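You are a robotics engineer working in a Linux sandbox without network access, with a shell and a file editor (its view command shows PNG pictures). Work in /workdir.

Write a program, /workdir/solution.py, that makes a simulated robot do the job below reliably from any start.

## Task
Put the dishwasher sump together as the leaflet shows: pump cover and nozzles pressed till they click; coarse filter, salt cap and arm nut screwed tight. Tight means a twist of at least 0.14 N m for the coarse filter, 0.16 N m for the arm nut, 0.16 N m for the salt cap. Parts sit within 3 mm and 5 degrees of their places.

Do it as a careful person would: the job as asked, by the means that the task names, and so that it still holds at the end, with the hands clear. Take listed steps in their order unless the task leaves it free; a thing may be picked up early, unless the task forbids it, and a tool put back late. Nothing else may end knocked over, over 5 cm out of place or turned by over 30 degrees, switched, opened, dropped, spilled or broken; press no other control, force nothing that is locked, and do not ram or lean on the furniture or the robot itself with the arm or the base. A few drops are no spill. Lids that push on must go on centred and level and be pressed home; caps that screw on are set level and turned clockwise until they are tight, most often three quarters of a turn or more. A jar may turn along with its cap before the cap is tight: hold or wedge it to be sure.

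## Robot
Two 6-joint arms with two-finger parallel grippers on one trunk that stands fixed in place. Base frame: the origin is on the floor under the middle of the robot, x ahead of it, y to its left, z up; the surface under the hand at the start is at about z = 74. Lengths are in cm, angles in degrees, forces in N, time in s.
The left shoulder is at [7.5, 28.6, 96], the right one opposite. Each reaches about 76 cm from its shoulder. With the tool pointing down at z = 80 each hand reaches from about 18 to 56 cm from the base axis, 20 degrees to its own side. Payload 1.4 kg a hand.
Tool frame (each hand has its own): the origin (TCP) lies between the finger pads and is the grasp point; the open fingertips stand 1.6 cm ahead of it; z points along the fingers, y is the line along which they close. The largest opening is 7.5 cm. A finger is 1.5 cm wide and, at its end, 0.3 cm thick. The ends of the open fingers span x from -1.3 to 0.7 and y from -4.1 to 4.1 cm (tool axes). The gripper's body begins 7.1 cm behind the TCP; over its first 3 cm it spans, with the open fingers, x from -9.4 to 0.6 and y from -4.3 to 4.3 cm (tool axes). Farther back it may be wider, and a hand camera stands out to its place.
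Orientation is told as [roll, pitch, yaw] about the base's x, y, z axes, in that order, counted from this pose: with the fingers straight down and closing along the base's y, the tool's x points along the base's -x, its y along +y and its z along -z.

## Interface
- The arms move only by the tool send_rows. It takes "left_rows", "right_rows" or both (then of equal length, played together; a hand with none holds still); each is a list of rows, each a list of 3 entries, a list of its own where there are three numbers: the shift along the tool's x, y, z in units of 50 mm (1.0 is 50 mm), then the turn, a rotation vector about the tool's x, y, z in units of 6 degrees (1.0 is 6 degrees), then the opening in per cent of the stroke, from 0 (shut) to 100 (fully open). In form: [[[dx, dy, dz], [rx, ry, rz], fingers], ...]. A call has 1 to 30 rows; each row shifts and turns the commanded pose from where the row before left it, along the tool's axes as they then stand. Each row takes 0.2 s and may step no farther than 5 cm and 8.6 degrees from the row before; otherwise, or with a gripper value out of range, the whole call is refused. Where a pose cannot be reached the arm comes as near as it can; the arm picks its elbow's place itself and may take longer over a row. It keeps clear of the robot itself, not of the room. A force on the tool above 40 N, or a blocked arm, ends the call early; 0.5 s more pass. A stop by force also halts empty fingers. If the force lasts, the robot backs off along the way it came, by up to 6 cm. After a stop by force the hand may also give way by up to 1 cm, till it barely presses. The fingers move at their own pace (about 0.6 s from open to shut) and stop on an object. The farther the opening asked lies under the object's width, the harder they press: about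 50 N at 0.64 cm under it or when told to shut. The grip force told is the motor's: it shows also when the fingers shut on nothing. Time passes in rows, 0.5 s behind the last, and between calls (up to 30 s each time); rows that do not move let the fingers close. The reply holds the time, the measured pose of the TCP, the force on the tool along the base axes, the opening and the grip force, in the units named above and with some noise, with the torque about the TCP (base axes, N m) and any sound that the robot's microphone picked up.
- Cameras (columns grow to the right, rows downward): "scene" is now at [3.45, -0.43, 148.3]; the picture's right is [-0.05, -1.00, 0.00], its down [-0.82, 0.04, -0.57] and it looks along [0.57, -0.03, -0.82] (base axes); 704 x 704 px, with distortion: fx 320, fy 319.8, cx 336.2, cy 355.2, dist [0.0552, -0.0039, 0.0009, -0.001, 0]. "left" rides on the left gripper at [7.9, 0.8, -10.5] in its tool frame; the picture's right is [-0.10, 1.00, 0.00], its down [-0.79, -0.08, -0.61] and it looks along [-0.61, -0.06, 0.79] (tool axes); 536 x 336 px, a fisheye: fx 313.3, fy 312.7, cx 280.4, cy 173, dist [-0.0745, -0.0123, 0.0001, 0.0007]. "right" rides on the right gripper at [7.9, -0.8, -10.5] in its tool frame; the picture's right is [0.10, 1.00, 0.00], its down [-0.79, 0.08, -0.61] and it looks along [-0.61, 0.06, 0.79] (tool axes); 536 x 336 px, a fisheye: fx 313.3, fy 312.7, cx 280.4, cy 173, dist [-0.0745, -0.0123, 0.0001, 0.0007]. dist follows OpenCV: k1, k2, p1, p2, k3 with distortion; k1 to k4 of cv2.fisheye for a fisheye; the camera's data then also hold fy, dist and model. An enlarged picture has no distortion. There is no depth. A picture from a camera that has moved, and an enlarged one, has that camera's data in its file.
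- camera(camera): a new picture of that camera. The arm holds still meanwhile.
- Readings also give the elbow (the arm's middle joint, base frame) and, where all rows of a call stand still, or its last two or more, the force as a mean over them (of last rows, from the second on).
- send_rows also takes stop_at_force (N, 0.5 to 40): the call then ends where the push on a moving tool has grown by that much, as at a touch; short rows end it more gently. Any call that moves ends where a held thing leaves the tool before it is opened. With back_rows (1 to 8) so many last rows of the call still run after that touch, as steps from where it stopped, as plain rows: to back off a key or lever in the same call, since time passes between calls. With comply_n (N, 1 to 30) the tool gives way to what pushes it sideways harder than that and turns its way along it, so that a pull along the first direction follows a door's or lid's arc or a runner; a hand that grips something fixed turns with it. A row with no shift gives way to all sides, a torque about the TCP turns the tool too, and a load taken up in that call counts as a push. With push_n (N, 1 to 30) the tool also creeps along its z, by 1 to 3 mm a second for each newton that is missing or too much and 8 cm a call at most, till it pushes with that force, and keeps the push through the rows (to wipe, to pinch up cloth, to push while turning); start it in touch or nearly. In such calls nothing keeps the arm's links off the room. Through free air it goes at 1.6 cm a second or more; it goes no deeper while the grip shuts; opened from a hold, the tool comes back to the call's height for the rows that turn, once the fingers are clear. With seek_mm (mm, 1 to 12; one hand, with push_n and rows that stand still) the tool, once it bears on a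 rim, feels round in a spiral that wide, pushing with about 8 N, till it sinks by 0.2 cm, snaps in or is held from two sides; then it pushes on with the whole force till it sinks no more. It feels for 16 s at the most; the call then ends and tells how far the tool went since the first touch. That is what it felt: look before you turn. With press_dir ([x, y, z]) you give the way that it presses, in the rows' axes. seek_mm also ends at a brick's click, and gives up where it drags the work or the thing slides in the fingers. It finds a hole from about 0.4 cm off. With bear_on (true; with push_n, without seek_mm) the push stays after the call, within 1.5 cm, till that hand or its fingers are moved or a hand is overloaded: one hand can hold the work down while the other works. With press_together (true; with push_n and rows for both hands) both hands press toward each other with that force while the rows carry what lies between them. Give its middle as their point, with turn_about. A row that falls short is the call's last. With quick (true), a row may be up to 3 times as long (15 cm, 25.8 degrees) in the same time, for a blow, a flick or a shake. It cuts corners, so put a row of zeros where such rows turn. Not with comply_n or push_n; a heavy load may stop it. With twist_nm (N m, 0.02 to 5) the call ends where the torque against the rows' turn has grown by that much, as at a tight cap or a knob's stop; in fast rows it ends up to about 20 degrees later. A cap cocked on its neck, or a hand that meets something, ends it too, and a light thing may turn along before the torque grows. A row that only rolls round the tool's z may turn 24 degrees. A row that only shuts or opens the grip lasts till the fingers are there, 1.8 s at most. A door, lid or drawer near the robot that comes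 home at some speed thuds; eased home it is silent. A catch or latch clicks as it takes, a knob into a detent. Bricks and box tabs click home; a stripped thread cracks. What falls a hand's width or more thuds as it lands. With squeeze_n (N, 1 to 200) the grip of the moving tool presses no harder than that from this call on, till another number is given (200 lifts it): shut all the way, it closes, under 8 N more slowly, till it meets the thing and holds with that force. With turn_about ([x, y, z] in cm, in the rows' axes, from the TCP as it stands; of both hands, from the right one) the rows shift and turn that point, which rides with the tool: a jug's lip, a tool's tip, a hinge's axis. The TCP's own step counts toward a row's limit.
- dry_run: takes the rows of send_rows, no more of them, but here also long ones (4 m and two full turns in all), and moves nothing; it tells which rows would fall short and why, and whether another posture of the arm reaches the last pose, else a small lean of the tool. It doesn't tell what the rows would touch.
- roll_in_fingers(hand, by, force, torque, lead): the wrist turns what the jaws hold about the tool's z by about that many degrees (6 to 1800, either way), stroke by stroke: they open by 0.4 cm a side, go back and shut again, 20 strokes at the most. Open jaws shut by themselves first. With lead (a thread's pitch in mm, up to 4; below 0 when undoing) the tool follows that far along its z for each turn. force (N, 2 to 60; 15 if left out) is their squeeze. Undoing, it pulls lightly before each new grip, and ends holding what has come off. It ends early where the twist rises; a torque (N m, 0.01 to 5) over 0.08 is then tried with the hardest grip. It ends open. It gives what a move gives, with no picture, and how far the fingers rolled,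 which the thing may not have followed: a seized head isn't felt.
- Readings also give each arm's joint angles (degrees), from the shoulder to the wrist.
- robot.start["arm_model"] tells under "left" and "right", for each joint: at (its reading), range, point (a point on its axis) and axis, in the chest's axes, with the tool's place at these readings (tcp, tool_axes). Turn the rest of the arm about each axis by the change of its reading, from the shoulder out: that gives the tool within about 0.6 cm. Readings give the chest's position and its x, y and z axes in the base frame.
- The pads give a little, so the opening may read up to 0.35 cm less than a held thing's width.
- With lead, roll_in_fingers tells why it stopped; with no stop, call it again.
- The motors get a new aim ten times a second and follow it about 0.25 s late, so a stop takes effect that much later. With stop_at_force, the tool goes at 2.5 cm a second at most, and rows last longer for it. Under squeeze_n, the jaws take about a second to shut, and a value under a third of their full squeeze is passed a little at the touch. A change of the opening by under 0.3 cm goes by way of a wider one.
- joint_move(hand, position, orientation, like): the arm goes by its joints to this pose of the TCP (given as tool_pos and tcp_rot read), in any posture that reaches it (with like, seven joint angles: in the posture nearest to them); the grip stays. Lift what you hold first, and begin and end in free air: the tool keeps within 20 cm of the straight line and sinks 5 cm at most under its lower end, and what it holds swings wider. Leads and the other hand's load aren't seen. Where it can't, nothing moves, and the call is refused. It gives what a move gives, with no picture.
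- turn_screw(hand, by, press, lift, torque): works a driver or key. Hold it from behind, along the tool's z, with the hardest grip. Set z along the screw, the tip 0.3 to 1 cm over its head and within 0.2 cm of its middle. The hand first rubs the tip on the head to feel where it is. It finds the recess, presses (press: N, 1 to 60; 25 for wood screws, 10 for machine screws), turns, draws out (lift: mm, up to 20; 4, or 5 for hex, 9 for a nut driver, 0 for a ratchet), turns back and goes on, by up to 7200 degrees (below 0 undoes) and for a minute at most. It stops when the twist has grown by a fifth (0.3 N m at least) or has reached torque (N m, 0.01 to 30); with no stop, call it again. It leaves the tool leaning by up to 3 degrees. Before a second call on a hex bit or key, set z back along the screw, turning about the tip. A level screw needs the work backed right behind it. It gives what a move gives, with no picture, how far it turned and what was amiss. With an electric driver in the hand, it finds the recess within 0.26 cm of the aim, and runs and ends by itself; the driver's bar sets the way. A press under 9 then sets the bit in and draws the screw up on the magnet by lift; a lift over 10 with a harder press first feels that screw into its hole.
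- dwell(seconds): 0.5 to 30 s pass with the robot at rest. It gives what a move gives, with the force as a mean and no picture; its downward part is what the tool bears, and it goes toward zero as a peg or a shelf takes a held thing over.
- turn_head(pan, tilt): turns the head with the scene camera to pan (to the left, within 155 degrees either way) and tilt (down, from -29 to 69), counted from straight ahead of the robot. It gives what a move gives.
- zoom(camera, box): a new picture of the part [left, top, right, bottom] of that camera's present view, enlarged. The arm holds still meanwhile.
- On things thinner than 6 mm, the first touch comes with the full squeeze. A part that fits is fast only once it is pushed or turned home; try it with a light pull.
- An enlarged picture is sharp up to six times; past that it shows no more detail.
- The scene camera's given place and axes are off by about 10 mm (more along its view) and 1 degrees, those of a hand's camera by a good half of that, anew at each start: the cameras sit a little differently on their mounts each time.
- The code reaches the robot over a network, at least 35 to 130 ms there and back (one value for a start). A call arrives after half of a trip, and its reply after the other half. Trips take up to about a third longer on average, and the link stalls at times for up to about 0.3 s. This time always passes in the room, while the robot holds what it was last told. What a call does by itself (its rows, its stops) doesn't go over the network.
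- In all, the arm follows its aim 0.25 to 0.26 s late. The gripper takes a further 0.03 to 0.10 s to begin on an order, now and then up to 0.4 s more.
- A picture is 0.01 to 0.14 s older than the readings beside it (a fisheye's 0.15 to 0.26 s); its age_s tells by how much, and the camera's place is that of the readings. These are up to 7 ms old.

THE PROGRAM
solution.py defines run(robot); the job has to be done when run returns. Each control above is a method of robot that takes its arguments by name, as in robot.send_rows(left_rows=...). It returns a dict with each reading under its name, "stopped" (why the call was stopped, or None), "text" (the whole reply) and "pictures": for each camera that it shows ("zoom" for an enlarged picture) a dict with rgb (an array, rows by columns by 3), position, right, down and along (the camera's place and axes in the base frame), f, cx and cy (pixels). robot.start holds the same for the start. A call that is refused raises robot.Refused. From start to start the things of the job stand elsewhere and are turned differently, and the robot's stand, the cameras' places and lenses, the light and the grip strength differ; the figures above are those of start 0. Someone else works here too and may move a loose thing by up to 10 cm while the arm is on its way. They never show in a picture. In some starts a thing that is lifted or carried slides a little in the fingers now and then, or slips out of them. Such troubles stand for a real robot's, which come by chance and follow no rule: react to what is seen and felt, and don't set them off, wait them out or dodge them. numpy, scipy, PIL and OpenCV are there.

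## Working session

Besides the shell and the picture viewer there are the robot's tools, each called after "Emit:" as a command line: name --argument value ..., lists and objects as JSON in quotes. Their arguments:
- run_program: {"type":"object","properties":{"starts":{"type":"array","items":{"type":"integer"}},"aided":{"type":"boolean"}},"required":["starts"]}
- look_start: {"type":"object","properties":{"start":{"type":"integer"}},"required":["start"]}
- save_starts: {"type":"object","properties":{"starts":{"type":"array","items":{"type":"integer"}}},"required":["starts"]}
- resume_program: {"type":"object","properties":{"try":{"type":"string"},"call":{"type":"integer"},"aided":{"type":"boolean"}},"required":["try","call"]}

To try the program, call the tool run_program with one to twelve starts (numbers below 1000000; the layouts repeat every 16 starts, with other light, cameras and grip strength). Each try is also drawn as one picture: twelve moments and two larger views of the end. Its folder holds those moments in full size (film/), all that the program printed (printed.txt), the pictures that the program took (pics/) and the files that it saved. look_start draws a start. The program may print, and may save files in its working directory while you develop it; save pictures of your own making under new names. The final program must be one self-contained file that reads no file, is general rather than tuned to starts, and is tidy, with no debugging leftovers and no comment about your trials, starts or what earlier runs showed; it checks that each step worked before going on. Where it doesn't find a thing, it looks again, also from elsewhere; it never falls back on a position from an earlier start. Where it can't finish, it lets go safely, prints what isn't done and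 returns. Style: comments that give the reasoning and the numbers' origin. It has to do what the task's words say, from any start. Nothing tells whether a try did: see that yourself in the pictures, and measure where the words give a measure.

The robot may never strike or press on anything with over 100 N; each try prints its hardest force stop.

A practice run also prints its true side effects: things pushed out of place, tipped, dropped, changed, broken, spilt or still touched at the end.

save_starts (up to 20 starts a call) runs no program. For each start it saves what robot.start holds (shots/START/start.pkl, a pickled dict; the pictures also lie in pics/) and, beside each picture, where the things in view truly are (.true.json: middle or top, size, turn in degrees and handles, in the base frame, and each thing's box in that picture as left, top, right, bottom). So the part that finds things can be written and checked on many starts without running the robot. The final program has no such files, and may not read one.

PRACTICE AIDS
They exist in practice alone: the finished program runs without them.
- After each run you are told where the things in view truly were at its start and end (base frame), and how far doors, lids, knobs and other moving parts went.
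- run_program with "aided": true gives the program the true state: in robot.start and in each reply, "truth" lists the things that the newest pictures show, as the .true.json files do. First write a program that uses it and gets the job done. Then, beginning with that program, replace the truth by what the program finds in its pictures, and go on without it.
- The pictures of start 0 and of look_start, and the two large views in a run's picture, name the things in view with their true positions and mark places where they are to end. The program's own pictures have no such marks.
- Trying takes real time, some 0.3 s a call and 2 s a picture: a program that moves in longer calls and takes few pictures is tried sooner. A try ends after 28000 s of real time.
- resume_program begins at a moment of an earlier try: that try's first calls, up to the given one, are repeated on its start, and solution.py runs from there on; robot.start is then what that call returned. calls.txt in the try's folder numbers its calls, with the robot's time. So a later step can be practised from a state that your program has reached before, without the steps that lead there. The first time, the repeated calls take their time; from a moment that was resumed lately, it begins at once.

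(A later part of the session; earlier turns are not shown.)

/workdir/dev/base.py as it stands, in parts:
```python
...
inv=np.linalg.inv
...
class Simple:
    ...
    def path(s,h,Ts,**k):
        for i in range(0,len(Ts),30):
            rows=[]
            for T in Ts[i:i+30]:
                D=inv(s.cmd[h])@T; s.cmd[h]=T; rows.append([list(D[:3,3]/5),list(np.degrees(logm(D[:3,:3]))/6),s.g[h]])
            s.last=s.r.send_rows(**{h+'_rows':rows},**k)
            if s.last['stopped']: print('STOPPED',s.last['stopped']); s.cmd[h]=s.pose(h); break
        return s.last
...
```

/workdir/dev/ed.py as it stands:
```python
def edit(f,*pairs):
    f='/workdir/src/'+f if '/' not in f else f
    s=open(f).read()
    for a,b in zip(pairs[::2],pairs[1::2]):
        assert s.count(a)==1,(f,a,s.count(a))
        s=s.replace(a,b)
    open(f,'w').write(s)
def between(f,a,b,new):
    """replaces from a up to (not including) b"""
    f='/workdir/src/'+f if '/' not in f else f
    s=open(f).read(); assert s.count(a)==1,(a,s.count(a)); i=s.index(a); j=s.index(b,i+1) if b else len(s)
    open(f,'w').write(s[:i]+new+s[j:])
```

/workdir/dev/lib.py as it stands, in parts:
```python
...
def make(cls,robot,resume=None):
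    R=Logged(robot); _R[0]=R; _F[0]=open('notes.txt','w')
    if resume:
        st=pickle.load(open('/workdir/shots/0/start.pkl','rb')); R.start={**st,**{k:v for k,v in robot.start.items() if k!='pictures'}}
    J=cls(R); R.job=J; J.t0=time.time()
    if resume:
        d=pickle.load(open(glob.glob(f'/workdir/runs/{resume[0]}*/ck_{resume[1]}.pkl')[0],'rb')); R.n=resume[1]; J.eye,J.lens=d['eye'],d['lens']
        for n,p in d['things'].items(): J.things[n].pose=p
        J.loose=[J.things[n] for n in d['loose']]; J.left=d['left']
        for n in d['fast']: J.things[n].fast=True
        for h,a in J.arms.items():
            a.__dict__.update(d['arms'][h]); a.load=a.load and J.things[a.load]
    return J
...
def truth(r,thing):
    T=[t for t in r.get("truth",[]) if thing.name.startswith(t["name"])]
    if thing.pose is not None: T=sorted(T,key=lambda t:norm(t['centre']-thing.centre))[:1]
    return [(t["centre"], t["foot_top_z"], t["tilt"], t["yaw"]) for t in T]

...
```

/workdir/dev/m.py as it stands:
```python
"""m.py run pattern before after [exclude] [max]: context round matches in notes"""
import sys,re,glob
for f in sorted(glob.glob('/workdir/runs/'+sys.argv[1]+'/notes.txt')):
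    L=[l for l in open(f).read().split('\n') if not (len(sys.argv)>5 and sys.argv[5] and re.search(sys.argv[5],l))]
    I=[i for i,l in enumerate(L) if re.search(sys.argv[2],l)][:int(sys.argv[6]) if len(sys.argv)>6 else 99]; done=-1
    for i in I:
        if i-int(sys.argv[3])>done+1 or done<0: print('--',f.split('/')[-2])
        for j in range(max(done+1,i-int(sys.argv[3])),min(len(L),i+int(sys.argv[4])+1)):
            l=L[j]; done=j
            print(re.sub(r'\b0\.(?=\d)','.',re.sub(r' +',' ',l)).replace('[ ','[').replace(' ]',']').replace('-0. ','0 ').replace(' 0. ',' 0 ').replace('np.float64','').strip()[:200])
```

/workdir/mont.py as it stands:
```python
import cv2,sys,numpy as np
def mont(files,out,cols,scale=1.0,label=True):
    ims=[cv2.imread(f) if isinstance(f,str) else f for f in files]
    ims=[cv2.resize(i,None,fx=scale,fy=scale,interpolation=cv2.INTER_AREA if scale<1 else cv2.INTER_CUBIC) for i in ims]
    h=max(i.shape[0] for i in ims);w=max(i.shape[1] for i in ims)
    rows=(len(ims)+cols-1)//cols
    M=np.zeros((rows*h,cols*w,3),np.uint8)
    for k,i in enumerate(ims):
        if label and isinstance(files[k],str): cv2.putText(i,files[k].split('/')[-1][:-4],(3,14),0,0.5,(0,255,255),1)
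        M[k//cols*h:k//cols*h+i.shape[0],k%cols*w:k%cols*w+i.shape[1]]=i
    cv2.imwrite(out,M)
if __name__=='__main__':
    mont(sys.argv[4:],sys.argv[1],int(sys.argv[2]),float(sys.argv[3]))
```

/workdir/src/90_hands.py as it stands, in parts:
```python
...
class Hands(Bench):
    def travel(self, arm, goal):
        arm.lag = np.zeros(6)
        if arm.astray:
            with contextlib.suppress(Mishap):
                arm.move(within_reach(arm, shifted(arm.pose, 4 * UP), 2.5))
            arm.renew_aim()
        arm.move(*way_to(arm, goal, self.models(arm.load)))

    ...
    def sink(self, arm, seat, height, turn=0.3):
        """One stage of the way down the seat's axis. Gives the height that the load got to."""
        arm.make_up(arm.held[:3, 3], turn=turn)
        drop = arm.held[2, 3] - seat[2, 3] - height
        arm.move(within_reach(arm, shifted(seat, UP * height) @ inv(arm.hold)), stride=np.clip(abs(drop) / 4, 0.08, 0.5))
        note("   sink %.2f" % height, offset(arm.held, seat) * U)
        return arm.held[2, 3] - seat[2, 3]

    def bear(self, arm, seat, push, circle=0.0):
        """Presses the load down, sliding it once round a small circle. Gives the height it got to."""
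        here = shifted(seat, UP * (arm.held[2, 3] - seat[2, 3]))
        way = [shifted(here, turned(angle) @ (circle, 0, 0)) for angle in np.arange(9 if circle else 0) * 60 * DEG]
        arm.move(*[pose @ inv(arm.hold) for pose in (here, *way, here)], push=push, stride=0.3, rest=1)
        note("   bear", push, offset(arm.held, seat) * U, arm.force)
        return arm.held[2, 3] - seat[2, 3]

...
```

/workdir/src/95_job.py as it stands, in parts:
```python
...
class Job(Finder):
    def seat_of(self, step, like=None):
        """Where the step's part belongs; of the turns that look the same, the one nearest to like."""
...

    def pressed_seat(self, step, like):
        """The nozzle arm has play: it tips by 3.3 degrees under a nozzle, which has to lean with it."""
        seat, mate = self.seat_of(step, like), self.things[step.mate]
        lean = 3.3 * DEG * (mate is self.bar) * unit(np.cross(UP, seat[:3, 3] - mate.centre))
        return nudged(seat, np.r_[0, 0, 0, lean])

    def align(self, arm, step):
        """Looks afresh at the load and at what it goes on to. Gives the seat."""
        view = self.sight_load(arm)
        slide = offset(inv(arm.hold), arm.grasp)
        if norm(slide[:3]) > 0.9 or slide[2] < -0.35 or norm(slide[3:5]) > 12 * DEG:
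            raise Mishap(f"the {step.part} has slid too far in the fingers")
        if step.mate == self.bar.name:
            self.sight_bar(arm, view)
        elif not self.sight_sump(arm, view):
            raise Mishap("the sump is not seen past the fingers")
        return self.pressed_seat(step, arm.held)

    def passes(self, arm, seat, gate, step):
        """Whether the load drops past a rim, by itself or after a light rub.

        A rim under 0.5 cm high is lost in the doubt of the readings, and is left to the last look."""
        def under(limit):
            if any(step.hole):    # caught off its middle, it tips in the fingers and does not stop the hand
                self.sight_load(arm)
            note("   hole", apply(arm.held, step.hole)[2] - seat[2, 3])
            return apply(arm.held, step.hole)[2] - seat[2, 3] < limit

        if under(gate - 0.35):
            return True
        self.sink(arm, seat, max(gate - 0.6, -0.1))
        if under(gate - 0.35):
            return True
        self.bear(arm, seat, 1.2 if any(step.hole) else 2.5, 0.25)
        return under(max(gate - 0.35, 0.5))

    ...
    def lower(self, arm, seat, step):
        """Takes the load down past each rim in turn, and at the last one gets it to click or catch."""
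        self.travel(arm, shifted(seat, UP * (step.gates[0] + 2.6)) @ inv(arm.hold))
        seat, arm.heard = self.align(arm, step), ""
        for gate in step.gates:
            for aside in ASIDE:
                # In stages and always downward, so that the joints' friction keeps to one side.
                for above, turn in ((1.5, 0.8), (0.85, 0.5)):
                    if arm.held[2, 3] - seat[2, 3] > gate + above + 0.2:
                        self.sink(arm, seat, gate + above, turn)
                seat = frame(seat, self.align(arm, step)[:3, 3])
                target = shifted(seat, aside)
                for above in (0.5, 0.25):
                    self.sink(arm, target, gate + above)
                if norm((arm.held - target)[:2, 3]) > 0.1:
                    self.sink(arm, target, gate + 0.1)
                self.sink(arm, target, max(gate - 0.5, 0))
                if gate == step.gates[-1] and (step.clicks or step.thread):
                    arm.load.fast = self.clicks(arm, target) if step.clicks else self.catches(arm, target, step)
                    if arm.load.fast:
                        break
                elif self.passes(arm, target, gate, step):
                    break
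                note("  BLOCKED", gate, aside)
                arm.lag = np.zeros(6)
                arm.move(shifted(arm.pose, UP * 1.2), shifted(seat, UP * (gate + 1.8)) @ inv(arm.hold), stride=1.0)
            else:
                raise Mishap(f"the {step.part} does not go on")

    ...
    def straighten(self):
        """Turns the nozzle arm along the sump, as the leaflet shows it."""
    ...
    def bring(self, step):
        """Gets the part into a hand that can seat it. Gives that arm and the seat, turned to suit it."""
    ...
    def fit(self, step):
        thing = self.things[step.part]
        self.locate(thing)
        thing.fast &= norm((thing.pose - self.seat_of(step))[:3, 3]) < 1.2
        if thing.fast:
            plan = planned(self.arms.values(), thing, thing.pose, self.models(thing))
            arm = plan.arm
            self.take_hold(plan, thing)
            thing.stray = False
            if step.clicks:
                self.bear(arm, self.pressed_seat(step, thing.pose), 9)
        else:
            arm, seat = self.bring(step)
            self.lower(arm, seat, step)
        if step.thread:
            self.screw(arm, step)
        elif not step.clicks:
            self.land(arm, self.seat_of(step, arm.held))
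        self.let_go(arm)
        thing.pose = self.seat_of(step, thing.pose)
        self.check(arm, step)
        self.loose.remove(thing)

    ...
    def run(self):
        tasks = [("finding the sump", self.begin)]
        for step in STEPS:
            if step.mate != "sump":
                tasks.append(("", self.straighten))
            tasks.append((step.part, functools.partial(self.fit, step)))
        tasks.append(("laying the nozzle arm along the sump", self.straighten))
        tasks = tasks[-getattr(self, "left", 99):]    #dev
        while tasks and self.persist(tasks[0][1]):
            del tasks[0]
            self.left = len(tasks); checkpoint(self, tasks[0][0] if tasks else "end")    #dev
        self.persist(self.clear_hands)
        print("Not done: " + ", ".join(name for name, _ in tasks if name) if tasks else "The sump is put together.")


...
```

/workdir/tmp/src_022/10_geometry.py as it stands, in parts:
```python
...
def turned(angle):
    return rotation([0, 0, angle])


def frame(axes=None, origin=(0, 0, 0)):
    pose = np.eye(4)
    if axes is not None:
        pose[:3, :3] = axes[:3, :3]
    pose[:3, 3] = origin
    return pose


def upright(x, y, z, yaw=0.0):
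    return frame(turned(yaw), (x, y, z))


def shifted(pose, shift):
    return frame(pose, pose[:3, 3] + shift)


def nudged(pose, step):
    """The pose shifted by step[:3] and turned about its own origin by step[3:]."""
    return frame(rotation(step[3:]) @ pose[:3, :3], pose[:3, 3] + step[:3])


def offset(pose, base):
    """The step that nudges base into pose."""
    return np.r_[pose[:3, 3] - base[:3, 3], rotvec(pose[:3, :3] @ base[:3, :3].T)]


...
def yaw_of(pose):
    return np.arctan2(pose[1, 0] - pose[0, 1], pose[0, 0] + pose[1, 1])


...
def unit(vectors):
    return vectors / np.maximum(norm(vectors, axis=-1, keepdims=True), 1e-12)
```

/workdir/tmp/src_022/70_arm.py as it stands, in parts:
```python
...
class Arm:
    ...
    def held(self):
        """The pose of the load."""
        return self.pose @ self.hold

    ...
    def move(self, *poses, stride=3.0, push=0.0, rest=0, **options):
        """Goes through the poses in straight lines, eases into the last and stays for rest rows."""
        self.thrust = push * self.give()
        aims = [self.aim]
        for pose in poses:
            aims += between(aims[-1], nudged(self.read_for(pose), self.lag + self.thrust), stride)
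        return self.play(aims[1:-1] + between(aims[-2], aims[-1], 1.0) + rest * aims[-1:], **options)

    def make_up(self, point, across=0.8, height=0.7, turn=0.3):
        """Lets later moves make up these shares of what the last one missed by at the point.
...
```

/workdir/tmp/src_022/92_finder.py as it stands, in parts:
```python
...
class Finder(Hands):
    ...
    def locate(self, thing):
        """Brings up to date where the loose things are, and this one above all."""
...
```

Emit:
resume_program --try "021_start24" --call 857 --aided true

```text
start 24: the program ran to its end; ended at 2418 s after 411 calls; force stops 0; side effects: su nozzle3 is still touched; picture: runs/024_start24/film.png
truly, at the start (base frame, cm): pump impeller middle [43.5, -35.0, 76.3], turned -122.0 degrees; valve ball middle [35.4, -47.9, 76.0], turned -32.0 degrees; flat sieve middle [44.6, 19.8, 76.0], turned -88.0 degrees; fine filter middle [66.8, 13.3, 77.0], turned -110.0 degrees; thrust ring middle [40.6, -39.6, 75.7], turned -122.0 degrees; nozzle arm middle [60.9, -25.6, 75.0], turned -91.0 degrees; pump cover middle [73.4, 22.7, 75.5], turned -81.0 degrees; coarse filter middle [57.3, 14.9, 77.6], turned -124.0 degrees; arm nut middle [37.8, -44.0, 76.0], turned -122.0 degrees; yellow nozzle middle [32.8, -39.7, 75.6], turned -122.0 degrees; green nozzle middle [38.2, -31.3, 75.6], turned -122.0 degrees; green nozzle middle [30.1, -44.0, 75.6], turned -122.0 degrees; yellow nozzle middle [35.5, -35.5, 75.6], turned -122.0 degrees; salt cap middle [69.7, -44.6, 74.9], turned -62.0 degrees; peg board middle [37.5, -39.8, 74.9], turned -122.0 degrees; sieve rest middle [44.6, 21.1, 74.7], turned -88.0 degrees
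truly, at the end (base frame, cm): flat sieve middle [49.0, -4.1, 79.8], turned -90.0 degrees; fine filter middle [48.5, -4.5, 78.4], turned -129.0 degrees; thrust ring middle [50.8, -10.8, 83.4], turned -120.0 degrees; nozzle arm middle [50.8, -10.8, 84.8], turned -87.0 degrees; coarse filter middle [48.5, -4.5, 79.7], turned 80.0 degrees; arm nut middle [50.8, -10.8, 86.7], turned -54.0 degrees; yellow nozzle middle [32.8, -39.7, 75.6], turned -122.0 degrees; green nozzle middle [50.5, -6.0, 85.6], turned -88.0 degrees; green nozzle middle [51.0, -15.5, 85.6], turned -76.0 degrees; yellow nozzle middle [53.2, -19.1, 88.0], turned -100.0 degrees; salt cap middle [45.0, -17.8, 80.2], turned 156.0 degrees; marker ball middle [42.0, 55.0, 76.5], turned -90.0 degrees; sump leaflet middle [81.8, -14.7, 87.3], turned -77.0 degrees; peg board middle [37.5, -39.7, 74.9], turned -122.0 degrees; brass thumb nut middle [44.5, 49.5, 75.7], turned -90.0 degrees; marker ball middle [42.0, 60.0, 76.5], turned -90.0 degrees
1 0.7/0.0/-4/3 
D False [0.02 0.03 1.18] 1.6/0.0/-6/0 [-0.01 -0.1   0.27] 0.7/0.0/-6/3 0.6/0.0/-7/3 
A True [ 0.11 -0.03  1.33] 1.7/0.2/-5/0 [0.16 0.14 0.46] 0.9/0.1/-4/1 0.5/0.0/-5/3 
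B False [ 0.05 -0.02  1.09] 1.4/0.1/-4/0 [ 0.12 -0.02  0.62] 1.0/-0.8/2/1 0.7/-0.8/1/3 
C False [ 0.15 -0.02  1.08] 1.5/0.1/1/0 [0.07 0.07 0.44] 0.9/-0.0/1/2 0.7/-0.0/1/3 
D False [ 0.07 -0.18  1.33] 1.7/0.1/0/0 [ 0.15 -0.01  0.69] 1.2/-1.1/8/0 FAR 0.7/-0.3/6/3 
A False [ 0.11 -0.    1.02] 1.4/0.1/2/0 [0.06 0.02 0.38] 0.8/-0.9/9/2 0.6/-0.9/8/3 
B True [-0.08  0.07  0.91] 1.3/0.1/1/0 [-0.08 -0.04  0.33] 0.7/0.0/1/3 0.5/0.0/2/3 
C False [0.14 0.05 1.14] 1.6/0.0/2/0 [ 0.03 -0.02  0.31] 0.8/0.0/2/3 0.7/0.0/2/3 
D False [0.07 0.04 1.31] 1.8/0.0/2/0 [-0.05 -0.02  0.45] 1.0/-0.1/2/2 0.6/0.0/1/3 
A False [-0.01 -0.01  0.9 ] 1.3/-0.0/1/0 [ 0.14 -0.01  0.53] 0.9/0.9/-5/1 0.7/0.9/-7/3 
B False [-0.02 -0.08  0.94] 1.4/-0.0/-5/0 [-0.07  0.03  0.5 ] 0.9/-0.0/-6/2 0.7/-0.1/-6/3 
C False [ 0.04 -0.12  1.06] 1.5/0.1/-5/0 [ 0.14 -0.01  0.59] 1.0/0.2/-5/1 0.7/0.1/-6/3 
D False [ 0.11 -0.18  1.31] 1.6/0.0/-4/0 [ 0.1  -0.09  0.54] 0.9/0.0/-4/2 0.7/-0.0/-5/3 
A False [0.04 0.02 0.89] 1.4/-0.1/-4/0 [0.13 0.02 0.64] 1.2/0.4/-7/0 0.7/0.4/-10/3 
B False [ 0.   -0.    0.88] 1.3/-0.2/-5/0 [0.02 0.12 0.52] 1.0/0.6/-10/1 0.7/0.4/-11/3 
C False [-0.07 -0.13  0.83] 1.5/-0.3/-6/0 [0.09 0.25 0.63] 1.4/-0.1/-6/0 0.7/-0.4/-6/3 
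D False [-0.2  -0.05  1.43] 1.9/-0.2/-3/0 [0.32 0.02 0.64] 1.1/0.2/-3/0 0.7/0.1/-5/3 
A False [ 0.08 -0.03  1.25] 1.7/0.1/0/0 [ 0.15 -0.04  0.28] 0.8/-1.2/9/3 FAR 0.6/-0.4/7/3 
B False [ 0.03 -0.04  0.99] 1.4/0.1/5/0 [ 0.12 -0.02  0.47] 0.9/-0.6/10/2 0.6/-0.5/9/3 
C False [-0.07 -0.04  0.69] 1.2/-0.1/5/0 [0.03 0.01 0.54] 1.0/0.0/5/1 0.7/0.0/4/3 
D False [ 0.03 -0.2   1.42] 1.8/0.0/5/0 [ 0.26 -0.07  0.8 ] 1.2/0.2/5/0 0.7/0.2/2/3 
A False [-0.01 -0.    0.92] 1.3/-0.0/3/0 [ 0.07 -0.03  0.51] 0.9/0.1/3/2 0.6/0.0/1/3 
B True [0.12 0.01 1.21] 1.7/0.1/4/0 [0.15 0.04 0.29] 0.8/0.1/5/2 0.5/-0.1/6/4 
C False [0.04 0.01 1.2 ] 1.5/0.0/11/0 [0.14 0.07 0.41] 0.8/0.1/11/3 0.6/0.1/12/4 
D False [ 0.16 -0.08  1.15] 1.5/0.1/6/0 [ 0.05 -0.1   0.33] 0.7/-0.8/11/3 0.6/-0.7/9/3 
A False [ 0.02 -0.04  0.83] 1.5/0.1/2/0 [ 0.05 -0.03  0.49] 1.2/-0.4/6/0 0.7/-0.7/5/3 
B False [ 0.09 -0.02  1.22] 1.6/0.1/2/0 [ 0.1  -0.03  0.47] 0.9/-0.7/8/2 0.6/-0.7/7/3 
C False [0.13 0.   1.43] 1.9/0.1/6/0 [0.06 0.05 0.35] 0.7/0.1/6/3 0.7/0.1/7/4 
D False [0.05 0.08 1.27] 1.7/0.0/6/0 [ 0.09 -0.14  0.4 ] 0.8/0.7/2/2 0.7/0.6/1/3
```

```bash
cd /workdir && cat > dev/kick.py <<'E'
import sys; sys.path.insert(0,'/workdir/dev')
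from lib import *
def run(robot):
    J=make(Job,robot,resume=('021_start24',857))
    step=STEPS[-2]; th=J.things[step.part]; J.locate(th); arm,seat=J.bring(step); g=step.gates[0]; home=seat; arm.heard=''
    J.travel(arm, shifted(seat, UP * (g + 2.6)) @ inv(arm.hold)); seat=J.align(arm,step)
    def tr():
        b=truth(arm.reply,J.bar)[0]; th.pose=arm.held; c=truth(arm.reply,th)[0][0]; hx=50.8+(c[1]+10.8)/np.tan(np.radians(b[3]))
        return c[2]-85,c[0]-hx,np.hypot(c[0]-50.8,c[1]+10.8)-8.5,b[3]+90
    S=lambda: '%.1f/%.1f/%.1f/%d'%tr()
    for i in range(24):
        kind='IO'[i%2]
        for above, turn in ((1.5, 0.8), (0.85, 0.5)):
            if arm.held[2, 3] - seat[2, 3] > g + above + 0.2: J.sink(arm, seat, g + above, turn)
        seat = frame(seat, J.align(arm, step)[:3, 3]); out=[]
        way=unit((J.bar.centre-seat[:3,3])*(1,1,0))*(1 if kind=='I' else -1)
        target=shifted(seat,way)
        J.sink(arm,target,g+.5); J.sink(arm,target,g+.25)
        if norm((arm.held - target)[:2, 3]) > 0.1: J.sink(arm, target, g + 0.1)
        J.sink(arm,target,g-.5); out+=[round(offset(arm.held,target)[0],2),S()]
        J.bear(arm,target,1.5); out+=[S()]
        arm.move(shifted(seat,UP*(arm.held[2,3]-seat[2,3])-.3*way)@inv(arm.hold),stride=.12,push=2.5); out+=[S()]
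        arm.make_up(seat[:3,3],.6,0,.5); J.bear(arm,seat,4,.15); out.append(S()); ok=abs(tr()[1])<.2 and tr()[0]<.45
        print(kind,ok,*out,arm.heard)
        if arm.heard: break
        if abs(tr()[3])>4: arm.move(shifted(frame(seat,home[:3,3]+(tr()[1],0,0)),UP*(arm.held[2,3]-seat[2,3]))@inv(arm.hold),stride=.15,push=2)
        arm.lag=np.zeros(6); arm.move(shifted(arm.pose,UP*1.2),stride=.15); arm.move(shifted(arm.pose,UP*1.2),stride=1)
E
cp dev/kick.py solution.py
```

```text
(no output)
```

Emit:
resume_program --try "021_start24" --call 857 --aided true

```text
start 24: the program ran to its end; ended at 2304 s after 340 calls; force stops 0; side effects: su nozzle3 is still touched; picture: runs/025_start24/film.png
truly, at the start (base frame, cm): pump impeller middle [43.5, -35.0, 76.3], turned -122.0 degrees; valve ball middle [35.4, -47.9, 76.0], turned -32.0 degrees; flat sieve middle [44.6, 19.8, 76.0], turned -88.0 degrees; fine filter middle [66.8, 13.3, 77.0], turned -110.0 degrees; thrust ring middle [40.6, -39.6, 75.7], turned -122.0 degrees; nozzle arm middle [60.9, -25.6, 75.0], turned -91.0 degrees; pump cover middle [73.4, 22.7, 75.5], turned -81.0 degrees; coarse filter middle [57.3, 14.9, 77.6], turned -124.0 degrees; arm nut middle [37.8, -44.0, 76.0], turned -122.0 degrees; yellow nozzle middle [32.8, -39.7, 75.6], turned -122.0 degrees; green nozzle middle [38.2, -31.3, 75.6], turned -122.0 degrees; green nozzle middle [30.1, -44.0, 75.6], turned -122.0 degrees; yellow nozzle middle [35.5, -35.5, 75.6], turned -122.0 degrees; salt cap middle [69.7, -44.6, 74.9], turned -62.0 degrees; peg board middle [37.5, -39.8, 74.9], turned -122.0 degrees; sieve rest middle [44.6, 21.1, 74.7], turned -88.0 degrees
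truly, at the end (base frame, cm): flat sieve middle [49.0, -4.1, 79.8], turned -90.0 degrees; fine filter middle [48.5, -4.5, 78.4], turned -129.0 degrees; thrust ring middle [50.8, -10.8, 83.4], turned -92.0 degrees; nozzle arm middle [50.8, -10.8, 84.8], turned -95.0 degrees; coarse filter middle [48.5, -4.5, 79.7], turned 80.0 degrees; arm nut middle [50.8, -10.8, 86.7], turned -54.0 degrees; yellow nozzle middle [32.8, -39.7, 75.6], turned -122.0 degrees; green nozzle middle [51.2, -6.0, 85.4], turned -95.0 degrees; green nozzle middle [50.4, -15.5, 85.4], turned -75.0 degrees; yellow nozzle middle [49.2, -19.2, 87.1], turned -101.0 degrees; salt cap middle [45.0, -17.8, 80.2], turned 156.0 degrees; peg board middle [37.5, -39.7, 74.9], turned -122.0 degrees; marker ball middle [42.0, 55.0, 76.5], turned -90.0 degrees; brass thumb nut middle [44.5, 49.5, 75.7], turned -90.0 degrees; marker ball middle [42.0, 60.0, 76.5], turned -90.0 degrees; marker ball middle [47.0, 55.0, 76.5], turned -90.0 degrees
I False 0.13 0.7/0.0/-0.8/-1 0.7/0.0/-0.8/-1 0.6/0.0/-0.7/0 0.6/0.0/-0.6/-1 
O False 0.07 1.0/0.0/1.1/-2 0.9/0.1/1.2/-4 0.7/-0.1/0.5/-4 0.6/-0.0/0.5/-3 
I False 0.1 1.1/0.1/-1.0/-3 0.9/0.1/-1.0/-5 0.7/0.1/-0.6/-5 0.6/0.1/-0.5/-5 
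O False 0.15 1.1/0.0/0.9/-5 0.9/0.1/1.1/-7 0.6/0.0/0.8/-7 0.5/0.1/0.6/-6 
I False 0.09 1.0/0.1/-0.9/-3 0.8/0.1/-0.8/-5 0.7/0.1/-0.5/-5 0.6/0.1/-0.4/-5 
O False 0.07 0.9/0.0/1.0/-5 0.8/0.0/1.2/-6 0.6/0.1/1.0/-6 0.5/-0.0/0.8/-4 
I False 0.08 0.8/0.1/-1.0/-5 0.7/0.1/-1.0/-5 0.6/-0.1/-1.0/-4 0.6/-0.1/-0.9/-4 
O False 0.06 0.8/-0.0/0.9/-6 0.7/0.1/1.0/-7 0.6/0.0/0.9/-7 0.5/-0.0/0.7/-6 
I False -0.06 0.8/-0.1/-1.0/-4 0.7/-0.1/-1.0/-4 0.6/-0.1/-0.9/-4 0.6/-0.1/-0.8/-4 
O False -0.03 0.8/-0.1/0.9/-6 0.7/-0.2/0.9/-7 0.6/-0.2/0.9/-7 0.5/-0.2/0.7/-5 
I False 0.08 0.8/0.0/-1.1/-5 0.7/0.0/-1.1/-5 0.7/0.1/-0.9/-5 0.6/-0.0/-0.7/-5 
O False 0.0 0.9/-0.1/0.9/-8 0.7/-0.1/1.0/-9 0.6/-0.2/0.6/-8 0.5/-0.1/0.6/-8 
I False 0.03 0.8/-0.1/-1.0/-6 0.7/-0.1/-1.0/-6 0.6/-0.1/-0.9/-6 0.6/-0.0/-1.0/-6 
O False 0.17 1.0/-0.1/0.8/-5 0.8/-0.1/0.9/-7 0.6/-0.1/0.9/-6 0.5/-0.0/0.7/-6 
I False 0.03 0.8/-0.1/-1.1/-4 0.7/-0.1/-1.1/-4 0.7/-0.1/-0.9/-4 0.6/-0.1/-0.9/-4 
O False 0.04 1.0/-0.2/1.0/-6 0.9/-0.2/1.1/-7 0.7/-0.1/0.6/-9 0.6/-0.2/0.6/-6 
I False 0.02 0.8/0.1/-1.0/-5 0.7/0.1/-1.0/-5 0.6/0.0/-0.9/-4 0.6/-0.1/-0.9/-4 
O False 0.15 0.8/-0.0/0.9/-6 0.6/0.1/0.9/-7 0.5/0.1/0.7/-6 0.5/0.1/0.5/-6 
I False 0.01 0.8/-0.0/-1.2/-6 0.7/-0.0/-1.2/-6 0.7/0.0/-0.9/-7 0.6/-0.0/-0.5/-7 
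O False 0.22 1.1/0.2/1.1/-9 0.9/-0.0/1.2/-10 0.6/-0.1/0.6/-11 0.5/-0.1/0.5/-9 
I False 0.03 0.8/-0.2/-1.1/-5 0.7/-0.2/-1.1/-5 0.6/-0.2/-0.9/-4 0.6/-0.3/-0.7/-4 
O False 0.05 0.8/-0.1/0.9/-7 0.6/-0.2/0.9/-7 0.5/-0.1/0.9/-7 0.5/-0.1/0.7/-6 
I False 0.05 0.8/-0.1/-1.0/-4 0.8/-0.0/-1.0/-5 0.6/-0.2/-0.9/-4 0.6/-0.2/-0.8/-4 
O False 0.02 1.0/-0.2/0.9/-7 0.9/-0.3/0.9/-7 0.6/-0.2/0.6/-8 0.5/-0.1/0.5/-7
```

```bash
cd /workdir && python - <<'E'
import sys; sys.path.insert(0,'dev')
from ed import *
f='/workdir/dev/kick.py'
edit(f,"'IO'[i%2]","'LPQ'[i%3]","(1 if kind=='I' else -1)","-1","shifted(seat,way)","shifted(seat,way*(.55 if kind=='Q' else .9))")
between(f,"        J.bear(arm,target,1.5)","        arm.make_up(seat",'''        for j in range(7):
            along=(arm.held-seat)[:3,3]@way
            if along<.15: break
            T=shifted(seat,way*max(along-.5,-.1))
            if kind=='L': J.sink(arm,T,.3)
            else: arm.make_up(seat[:3,3],.8,0,.3); J.bear(arm,T,1.5)
        out+=[j,S()]
''')
E
cp dev/kick.py solution.py
```

```text
(no output)
```

Emit:
resume_program --try "021_start24" --call 857 --aided true

```text
start 24: the program ran to its end; ended at 2250 s after 348 calls; force stops 0; side effects: su nozzle3 is still touched; picture: runs/026_start24/film.png
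truly, at the start (base frame, cm): pump impeller middle [43.5, -35.0, 76.3], turned -122.0 degrees; valve ball middle [35.4, -47.9, 76.0], turned -32.0 degrees; flat sieve middle [44.6, 19.8, 76.0], turned -88.0 degrees; fine filter middle [66.8, 13.3, 77.0], turned -110.0 degrees; thrust ring middle [40.6, -39.6, 75.7], turned -122.0 degrees; nozzle arm middle [60.9, -25.6, 75.0], turned -91.0 degrees; pump cover middle [73.4, 22.7, 75.5], turned -81.0 degrees; coarse filter middle [57.3, 14.9, 77.6], turned -124.0 degrees; arm nut middle [37.8, -44.0, 76.0], turned -122.0 degrees; yellow nozzle middle [32.8, -39.7, 75.6], turned -122.0 degrees; green nozzle middle [38.2, -31.3, 75.6], turned -122.0 degrees; green nozzle middle [30.1, -44.0, 75.6], turned -122.0 degrees; yellow nozzle middle [35.5, -35.5, 75.6], turned -122.0 degrees; salt cap middle [69.7, -44.6, 74.9], turned -62.0 degrees; peg board middle [37.5, -39.8, 74.9], turned -122.0 degrees; sieve rest middle [44.6, 21.1, 74.7], turned -88.0 degrees
truly, at the end (base frame, cm): flat sieve middle [49.0, -4.1, 79.8], turned -90.0 degrees; fine filter middle [48.5, -4.5, 78.4], turned -129.0 degrees; thrust ring middle [50.8, -10.8, 83.4], turned -94.0 degrees; nozzle arm middle [50.8, -10.8, 84.8], turned -96.0 degrees; coarse filter middle [48.5, -4.5, 79.7], turned 80.0 degrees; arm nut middle [50.8, -10.8, 86.7], turned -54.0 degrees; yellow nozzle middle [32.8, -39.7, 75.6], turned -122.0 degrees; green nozzle middle [51.3, -6.1, 85.6], turned -97.0 degrees; green nozzle middle [50.3, -15.6, 85.5], turned -90.0 degrees; yellow nozzle middle [49.9, -19.4, 86.6], turned -102.0 degrees; salt cap middle [45.0, -17.8, 80.2], turned 156.0 degrees; peg board middle [37.5, -39.7, 74.9], turned -122.0 degrees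; marker ball middle [42.0, 55.0, 76.5], turned -90.0 degrees; brass thumb nut middle [44.5, 49.5, 75.7], turned -90.0 degrees; marker ball middle [42.0, 60.0, 76.5], turned -90.0 degrees; marker ball middle [47.0, 55.0, 76.5], turned -90.0 degrees
L False 0.16 1.0/-0.0/1.0/-1 2 0.8/-0.1/0.3/-1 0.6/-0.1/0.3/-1 
P True 0.04 0.8/-0.1/1.0/-2 4 0.7/-0.1/0.0/-2 0.4/-0.0/0.0/-2 
Q False 0.17 1.1/0.1/0.7/-3 2 0.8/-0.1/0.0/-5 0.5/-0.0/0.0/-4 
L False 0.1 0.9/0.0/1.0/-5 2 0.9/-0.1/0.3/-5 0.5/-0.1/0.2/-5 
P False 0.15 1.3/0.0/0.9/-5 3 0.7/-0.0/0.0/-4 0.5/-0.0/0.0/-4 
Q False 0.06 0.8/-0.0/0.6/-5 2 0.7/-0.0/0.0/-6 0.5/-0.0/0.0/-6 
L True 0.1 0.9/-0.0/0.9/-4 2 0.8/0.0/0.0/-5 0.4/-0.0/0.0/-6 
P False 0.03 0.8/-0.0/1.0/-6 4 0.7/-0.1/0.0/-5 0.5/-0.0/0.0/-6 
Q True 0.1 0.9/0.1/0.6/-6 3 0.6/0.0/0.3/-6 0.4/-0.0/0.0/-6 
L True 0.14 1.0/-0.0/1.0/-6 3 0.7/-0.1/0.3/-5 0.4/-0.0/0.0/-6 
P True 0.14 0.9/-0.1/1.0/-6 4 0.7/-0.1/0.1/-6 0.4/-0.1/0.1/-6 
Q True 0.01 0.8/-0.0/0.5/-7 3 0.6/0.0/0.1/-7 0.4/0.0/0.1/-7 
L False -0.03 1.0/-0.2/0.9/-5 2 1.1/-0.1/0.0/-5 0.5/-0.1/0.1/-7 
P False 0.09 1.1/-0.0/1.0/-7 3 0.7/0.1/0.1/-8 0.5/-0.1/0.1/-7 
Q False 0.19 1.1/-0.1/0.5/-6 2 0.7/-0.1/0.1/-8 0.5/-0.0/0.1/-8 
L True 0.2 0.9/0.2/1.0/-6 3 0.7/0.0/0.3/-6 0.4/-0.0/0.0/-6 
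P False 0.25 0.9/0.2/1.1/-5 5 0.6/0.2/0.4/-5 0.5/0.3/0.2/-5 
Q False 0.08 0.9/-0.0/0.6/-3 2 0.7/-0.1/0.3/-4 0.5/-0.0/0.0/-4 
L True 0.31 1.1/0.3/0.9/-6 3 0.7/-0.0/0.0/-6 0.4/-0.0/0.0/-6 
P False 0.12 0.8/-0.0/1.1/-6 3 0.7/-0.1/0.3/-7 0.5/0.0/0.1/-7 
Q False 0.17 0.9/-0.0/0.7/-6 2 0.7/-0.1/0.2/-8 0.5/-0.0/0.1/-8 
L True 0.12 1.1/0.0/1.2/-6 3 0.7/-0.1/0.1/-6 0.4/0.0/0.1/-7 
P False -0.0 1.1/0.0/1.4/-6 6 0.5/0.1/0.8/-5 0.5/-0.1/0.7/-4 
Q True 0.06 0.7/0.1/0.6/-6 6 0.6/0.0/0.3/-6 0.4/-0.1/0.0/-5
```

```bash
cd /workdir && python - <<'E'
L=[l.split() for l in open('runs/022_start97/calls.txt')]
s=''.join({'send_rows':'.','zoom':'z','joint_move':'J'}.get(l[3],'?') for l in L)
for i in range(400,700,100): print(i,s[i:i+100])
import glob,os
F=sorted(glob.glob('runs/022_start97/pics/*_zoom.png'),key=lambda x:int(os.path.basename(x).split('_')[0]))
Z=[i for i,c in enumerate(s) if c=='z']; print(len(F),len(Z))
print([(z,os.path.basename(f)[:-9]) for z,f in zip(Z,F) if 470<z<600])
E
```

```text
400 ..............zz.J.zz.z.z.....z.zz..zz...zz..........zz.zz.z.z.....z.zz..zz.......zz........zz......
500 ..zz.........zz........zz.........zz........z.z.......z..zz..z.z.....z.zz..zz...zz.........zz.zz.z.z
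600 .....z.zz..zz...........zz..........................................zz..............................
268 268
[(473, '520'), (474, '521'), (482, '529'), (483, '530'), (492, '540'), (493, '541'), (502, '550'), (503, '551'), (513, '562'), (514, '563'), (523, '572'), (524, '573'), (534, '583'), (535, '584'), (544, '594'), (546, '596'), (554, '604'), (557, '607'), (558, '608'), (561, '611'), (563, '613'), (569, '619'), (571, '622'), (572, '623'), (575, '626'), (576, '627'), (580, '631'), (581, '632'), (591, '642'), (592, '643'), (594, '645'), (595, '646'), (597, '648'), (599, '650')]
```

```bash
cd /workdir && P=runs/022_start97/pics; python mont.py tmp/a.jpg 3 0.9 $P/529_zoom.png $P/550_zoom.png $P/572_zoom.png $P/583_zoom.png $P/626_zoom.png $P/631_zoom.png; python dev/m.py '021_start[34][36]' 'BLOCKED' 14 14 'sight|load' 1
```

```text
-- 021_start33
sink 3.65 [-.08 0 3.49 -.07 -.17 -.07]
sink 2.90 [.14 -.05 3.08 -.01 -.27 -.23]
hole 3.078
sink 2.80 [.03 .09 2.83 -.1 -.26 -.08]
hole 2.826
sink 2.60 [-.13 -.02 2.37 -.17 .11 -.18]
sink 2.35 [-.13 -.04 2.29 -.17 .11 -.08]
sink 2.20 [.05 .07 2.16 -.08 .1 .06]
sink 1.60 [.1 .09 2.1 -.04 -.21 .2]
hole 2.103
sink 1.50 [.1 .09 2.09 .23 -.76 .28]
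hole 2.086
bear 2.5 [.07 .08 2.05 .26 -.06 .44] [.5 1.2 4.7]
hole 2.053
BLOCKED 2.1 [0. 0 0.]
sink 2.60 [.03 .14 2.94 .1 .53 .18]
sink 2.35 [-.02 .04 2.37 -.11 .36 .18]
sink 1.60 [-.05 0 1.92 -.12 .37 .07]
hole 1.924
sink 1.50 [-.08 -.07 1.48 .02 .15 .15]
hole 1.476
sink .60 [-.12 .01 .8 .01 .16 .04]
sink .30 [-.11 -.05 .36 -.05 .38 -.01]
sink -.15 [-.08 -.04 -.04 -.05 .39 -.01]
placed nozzle arm .91 557 [-.14 -.01 .1 .01 -.58 .21]
SEATED nozzle arm [-.15 -.01 .1] [.01 -.58 .21] [([50.8, -10.8, 84.8], [83.8, 85.8], 0, -90.0)]
CK 520 arm nut t=1035 cpu=134 sim=0
options [((1.5), 'arm nut')]
PICK arm nut right 1.505 21.0 [43.5 -35.66 75.3]
-- 021_start46
sink 4.90 [.06 .02 5.08 -.09 .13 -.22]
sink 4.25 [.04 -.02 4.29 -.11 .11 -.1]
sink 3.90 [-.11 -.02 3.86 -.24 .32 -.09]
sink 3.65 [0. .01 3.84 -.12 .14 -.05]
sink 2.90 [-.04 -.04 2.47 -.06 .21 -.11]
hole 2.471
sink 2.60 [-.13 .03 2.49 -.21 .15 .14]
sink 2.35 [.01 -.06 2.48 -.18 -.05 .04]
sink 1.60 [.14 .17 2.1 .07 -.51 .11]
hole 2.097
sink 1.50 [.17 .07 2.09 .21 -.8 .05]
hole 2.089
bear 2.5 [.12 .1 2.06 -.05 -.33 .17] [1.4 .2 4.4]
hole 2.057
BLOCKED 2.1 [0. 0 0.]
sink 2.95 [.04 .08 3.47 -.1 .19 .06]
sink 2.60 [.03 .08 2.62 0 .14 -.1]
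sink 2.35 [-.03 -.02 2.25 -.02 .23 -.11]
sink 1.60 [.01 -.04 1.66 -.01 .02 -.12]
hole 1.658
sink .60 [.03 -.1 .9 .1 -.17 -.19]
sink .30 [-.05 .1 .36 -.02 -.09 -.03]
sink -.15 [.01 -.01 -.03 .06 -.09 -.1]
placed nozzle arm .93 557 [-.02 .03 .08 -.08 -.53 -.24]
SEATED nozzle arm [-.03 .03 .08] [-.08 -.53 -.24] [([50.8, -10.8, 84.8], [83.8, 85.8], 0, -90.0)]
CK 490 arm nut t=983 cpu=129 sim=0
options [((1.6), 'arm nut')]
PICK arm nut right 1.572 21.0 [45.47 -39.7 75.3]
shut 2.86 2.95 0 [-.11 .05 -.09 .03 .29 .03]
```

View /workdir/tmp/a.jpg

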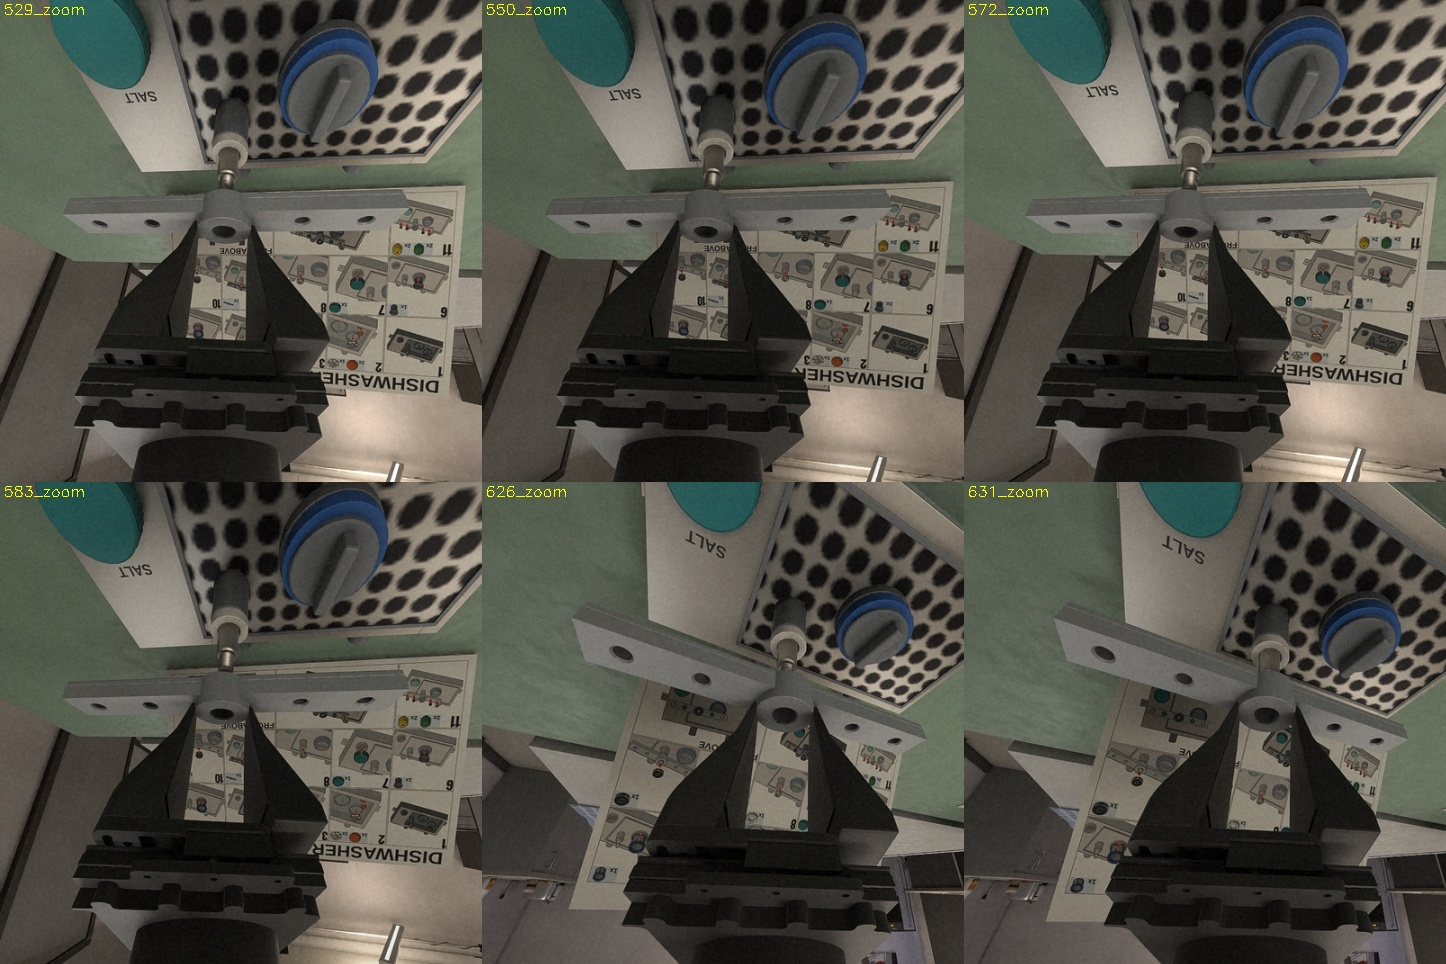

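```bash
cd /workdir && python - <<'E'
import sys; sys.path.insert(0,'dev')
from ed import *
edit('95_job.py','''                for above in (0.5, 0.25):
                    self.sink(arm, target, gate + above)
                if norm((arm.held - target)[:2, 3]) > 0.1:
                    self.sink(arm, target, gate + 0.1)
                self.sink(arm, target, max(gate - 0.5, 0))
''','''                self.enter(arm, target, gate, self.outward(step))
''','''    def passes(self''','''    def enter(self, arm, seat, gate, outward):
        """Down to a rim and a little past it.

        A nozzle that touches its hole first kicks the nozzle arm aside. So it lands farther out,
        where it tips and pins the arm, and slides in from there."""
        landing = shifted(seat, 0.7 * outward)
        for above in (0.5, 0.25):
            self.sink(arm, landing, gate + above)
        if norm((arm.held - landing)[:2, 3]) > 0.1:
            self.sink(arm, landing, gate + 0.1)
        height = self.sink(arm, landing, max(gate - 0.5, 0))
        if outward.any() and height > gate - 0.15:
            self.sink(arm, landing, gate - 0.5)
        for _ in range(4):
            if (arm.held - seat)[:3, 3] @ outward < 0.15:
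                break
            self.sink(arm, shifted(seat, -0.1 * outward), gate - 0.4)

    def passes(self''',
'''            if step.mate != "sump":
                tasks.append(("", self.straighten))
''','','''        for step in STEPS:
            tasks.append((step.part, functools.partial(self.fit, step)))
''','''        tasks += [(step.part, functools.partial(self.fit, step)) for step in STEPS]
''',"for name, _ in tasks if name)","for name, _ in tasks)",
'''        self.locate(thing)
        thing.fast &=''','''        if step.mate == self.bar.name:
            self.straighten()
        self.locate(thing)
        thing.fast &=''')
between('95_job.py',"    def pressed_seat","    def align",'''    def outward(self, step):
        """For a nozzle, the way from the spindle to its hole; for other parts zero."""
        if step.mate != self.bar.name:
            return np.zeros(3)
        return np.sign(step.place[0]) * turned(yaw_of(self.bar.pose))[:, 0]

    def pressed_seat(self, step, like):
        """The nozzle arm has play: it tips by 3.3 degrees under a nozzle, which has to lean with it."""
        return nudged(self.seat_of(step, like), np.r_[0, 0, 0, 3.3 * DEG * np.cross(UP, self.outward(step))])

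''')
edit('/workdir/dev/lib.py',"J.left=d['left']","J.left=len(d['loose'])")
E
cat > dev/rub.py <<'E'
import sys; sys.path.insert(0,'/workdir/dev')
from lib import *
def run(robot):
    J=make(Job,robot,resume=('021_start24',512))
    step=STEPS[8]; th=J.things[step.part]; J.locate(th); arm,seat=J.bring(step); g=step.gates[1]; arm.heard=''
    J.travel(arm, shifted(seat, UP * (6)) @ inv(arm.hold)); seat=J.align(arm,step)
    for h in (4.9,4.25): J.sink(arm,seat,h)
    J.enter(arm,seat,3.4,np.zeros(3))
    def S():
        c=truth(arm.reply,th)[0][0]; return '%.1f/%.1f/%.1f'%(c[0]-50.8,c[1]+10.8,c[2]-84.8)
    n=0
    for i in range(45):
        kind='RSTUB'[n%5]; a=i*2.4
        target=shifted(seat,turned(a)@(.2,0,0))
        J.enter(arm,target,g,np.zeros(3)); J.sink(arm,target,g-.6); s=S()
        if arm.held[2,3]-seat[2,3]>g-.3:
            n+=1; here=shifted(target,UP*(arm.held[2,3]-seat[2,3]))
            go=lambda way,push,stride=.3: arm.move(*[p@inv(arm.hold) for p in (here,*way,here)],push=push,stride=stride,rest=1)
            if kind=='R': J.bear(arm,target,2.5,.25)
            if kind=='B': J.bear(arm,target,2,.7)
            if kind=='S': go([shifted(here,turned(k*144*DEG)@(.6,0,0)) for k in range(6)],1.2)
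            if kind=='U': go([shifted(here,turned(k*154*DEG)@(.9,0,0)) for k in range(8)],2)
            if kind=='T': go([here@upright(0,0,0,k*8*DEG) for k in(1,-1,1,-1)],3,.8)
            print(kind,arm.held[2,3]-seat[2,3]<g-.2,s,S(),truth(arm.reply,th)[0][2])
        arm.lag=np.zeros(6); arm.move(shifted(arm.pose,UP*.6),shifted(seat,UP*3.2)@inv(arm.hold),stride=.5)
        if i%4==3: seat=J.align(arm,step)
E
cp dev/rub.py solution.py
```

```text
(no output)
```

Emit:
resume_program --try "021_start24" --call 512 --aided true

```text
start 24: the program ran to its end; ended at 1480 s after 317 calls; force stops 0; side effects: su arm is still touched; picture: runs/027_start24/film.png
truly, at the start (base frame, cm): pump impeller middle [43.5, -35.0, 76.3], turned -122.0 degrees; valve ball middle [35.4, -47.9, 76.0], turned -32.0 degrees; flat sieve middle [44.6, 19.8, 76.0], turned -88.0 degrees; fine filter middle [66.8, 13.3, 77.0], turned -110.0 degrees; thrust ring middle [40.6, -39.6, 75.7], turned -122.0 degrees; nozzle arm middle [60.9, -25.6, 75.0], turned -91.0 degrees; pump cover middle [73.4, 22.7, 75.5], turned -81.0 degrees; coarse filter middle [57.3, 14.9, 77.6], turned -124.0 degrees; arm nut middle [37.8, -44.0, 76.0], turned -122.0 degrees; yellow nozzle middle [32.8, -39.7, 75.6], turned -122.0 degrees; green nozzle middle [38.2, -31.3, 75.6], turned -122.0 degrees; green nozzle middle [30.1, -44.0, 75.6], turned -122.0 degrees; yellow nozzle middle [35.5, -35.5, 75.6], turned -122.0 degrees; salt cap middle [69.7, -44.6, 74.9], turned -62.0 degrees; peg board middle [37.5, -39.8, 74.9], turned -122.0 degrees; sieve rest middle [44.6, 21.1, 74.7], turned -88.0 degrees
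truly, at the end (base frame, cm): pump impeller middle [51.2, 1.8, 76.2], turned -73.0 degrees; valve ball middle [45.4, 2.5, 76.5], turned 2.0 degrees; flat sieve middle [49.0, -4.1, 79.8], turned -90.0 degrees; fine filter middle [48.5, -4.5, 78.4], turned -129.0 degrees; thrust ring middle [50.8, -10.8, 83.4], turned -92.0 degrees; nozzle arm middle [50.6, -10.9, 87.3], turned -90.0 degrees; coarse filter middle [48.5, -4.5, 79.7], turned 80.0 degrees; arm nut middle [37.8, -44.0, 76.0], turned -122.0 degrees; yellow nozzle middle [32.8, -39.7, 75.6], turned -122.0 degrees; green nozzle middle [38.1, -31.3, 75.6], turned -122.0 degrees; green nozzle middle [30.1, -44.0, 75.6], turned -122.0 degrees; yellow nozzle middle [35.5, -35.5, 75.6], turned -122.0 degrees; salt cap middle [45.0, -17.8, 80.2], turned 156.0 degrees; marker ball middle [42.0, 55.0, 76.5], turned -90.0 degrees; brass thumb nut middle [44.5, 49.5, 75.7], turned -90.0 degrees; marker ball middle [42.0, 60.0, 76.5], turned -90.0 degrees
R False 0.2/0.1/2.1 0.2/0.1/2.1 0
S False 0.1/0.3/2.1 0.1/0.2/2.1 0
T False 0.2/0.1/2.1 0.2/0.1/2.1 0
U True 0.1/0.2/2.1 0.0/0.0/0.5 2
B True -0.1/0.0/1.9 0.0/0.0/0.9 1
R True 0.0/0.0/1.9 0.0/0.0/1.3 0
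S True 0.1/0.1/1.9 0.0/0.0/1.0 1
T False 0.3/0.1/2.1 0.3/0.1/2.1 0
U True 0.2/-0.1/2.1 0.0/0.0/0.5 1
B True 0.1/-0.1/2.0 0.0/0.0/0.9 1
R False 0.3/0.0/2.1 0.3/0.0/2.1 0
S False 0.2/-0.1/2.1 0.2/-0.1/2.1 0
T True 0.2/0.2/2.1 0.0/0.0/0.6 2
U True 0.0/0.0/1.8 0.0/0.0/0.4 2
B True 0.0/0.1/1.9 0.0/0.0/1.0 1
R False 0.3/0.0/2.1 0.3/0.1/2.1 0
S True 0.0/0.0/1.9 0.0/0.0/0.8 1
T True 0.2/0.2/2.1 0.0/0.0/0.7 1
U False 0.3/0.1/2.1 0.2/0.1/2.1 0
B True 0.0/0.0/1.9 0.0/0.0/0.7 1
```

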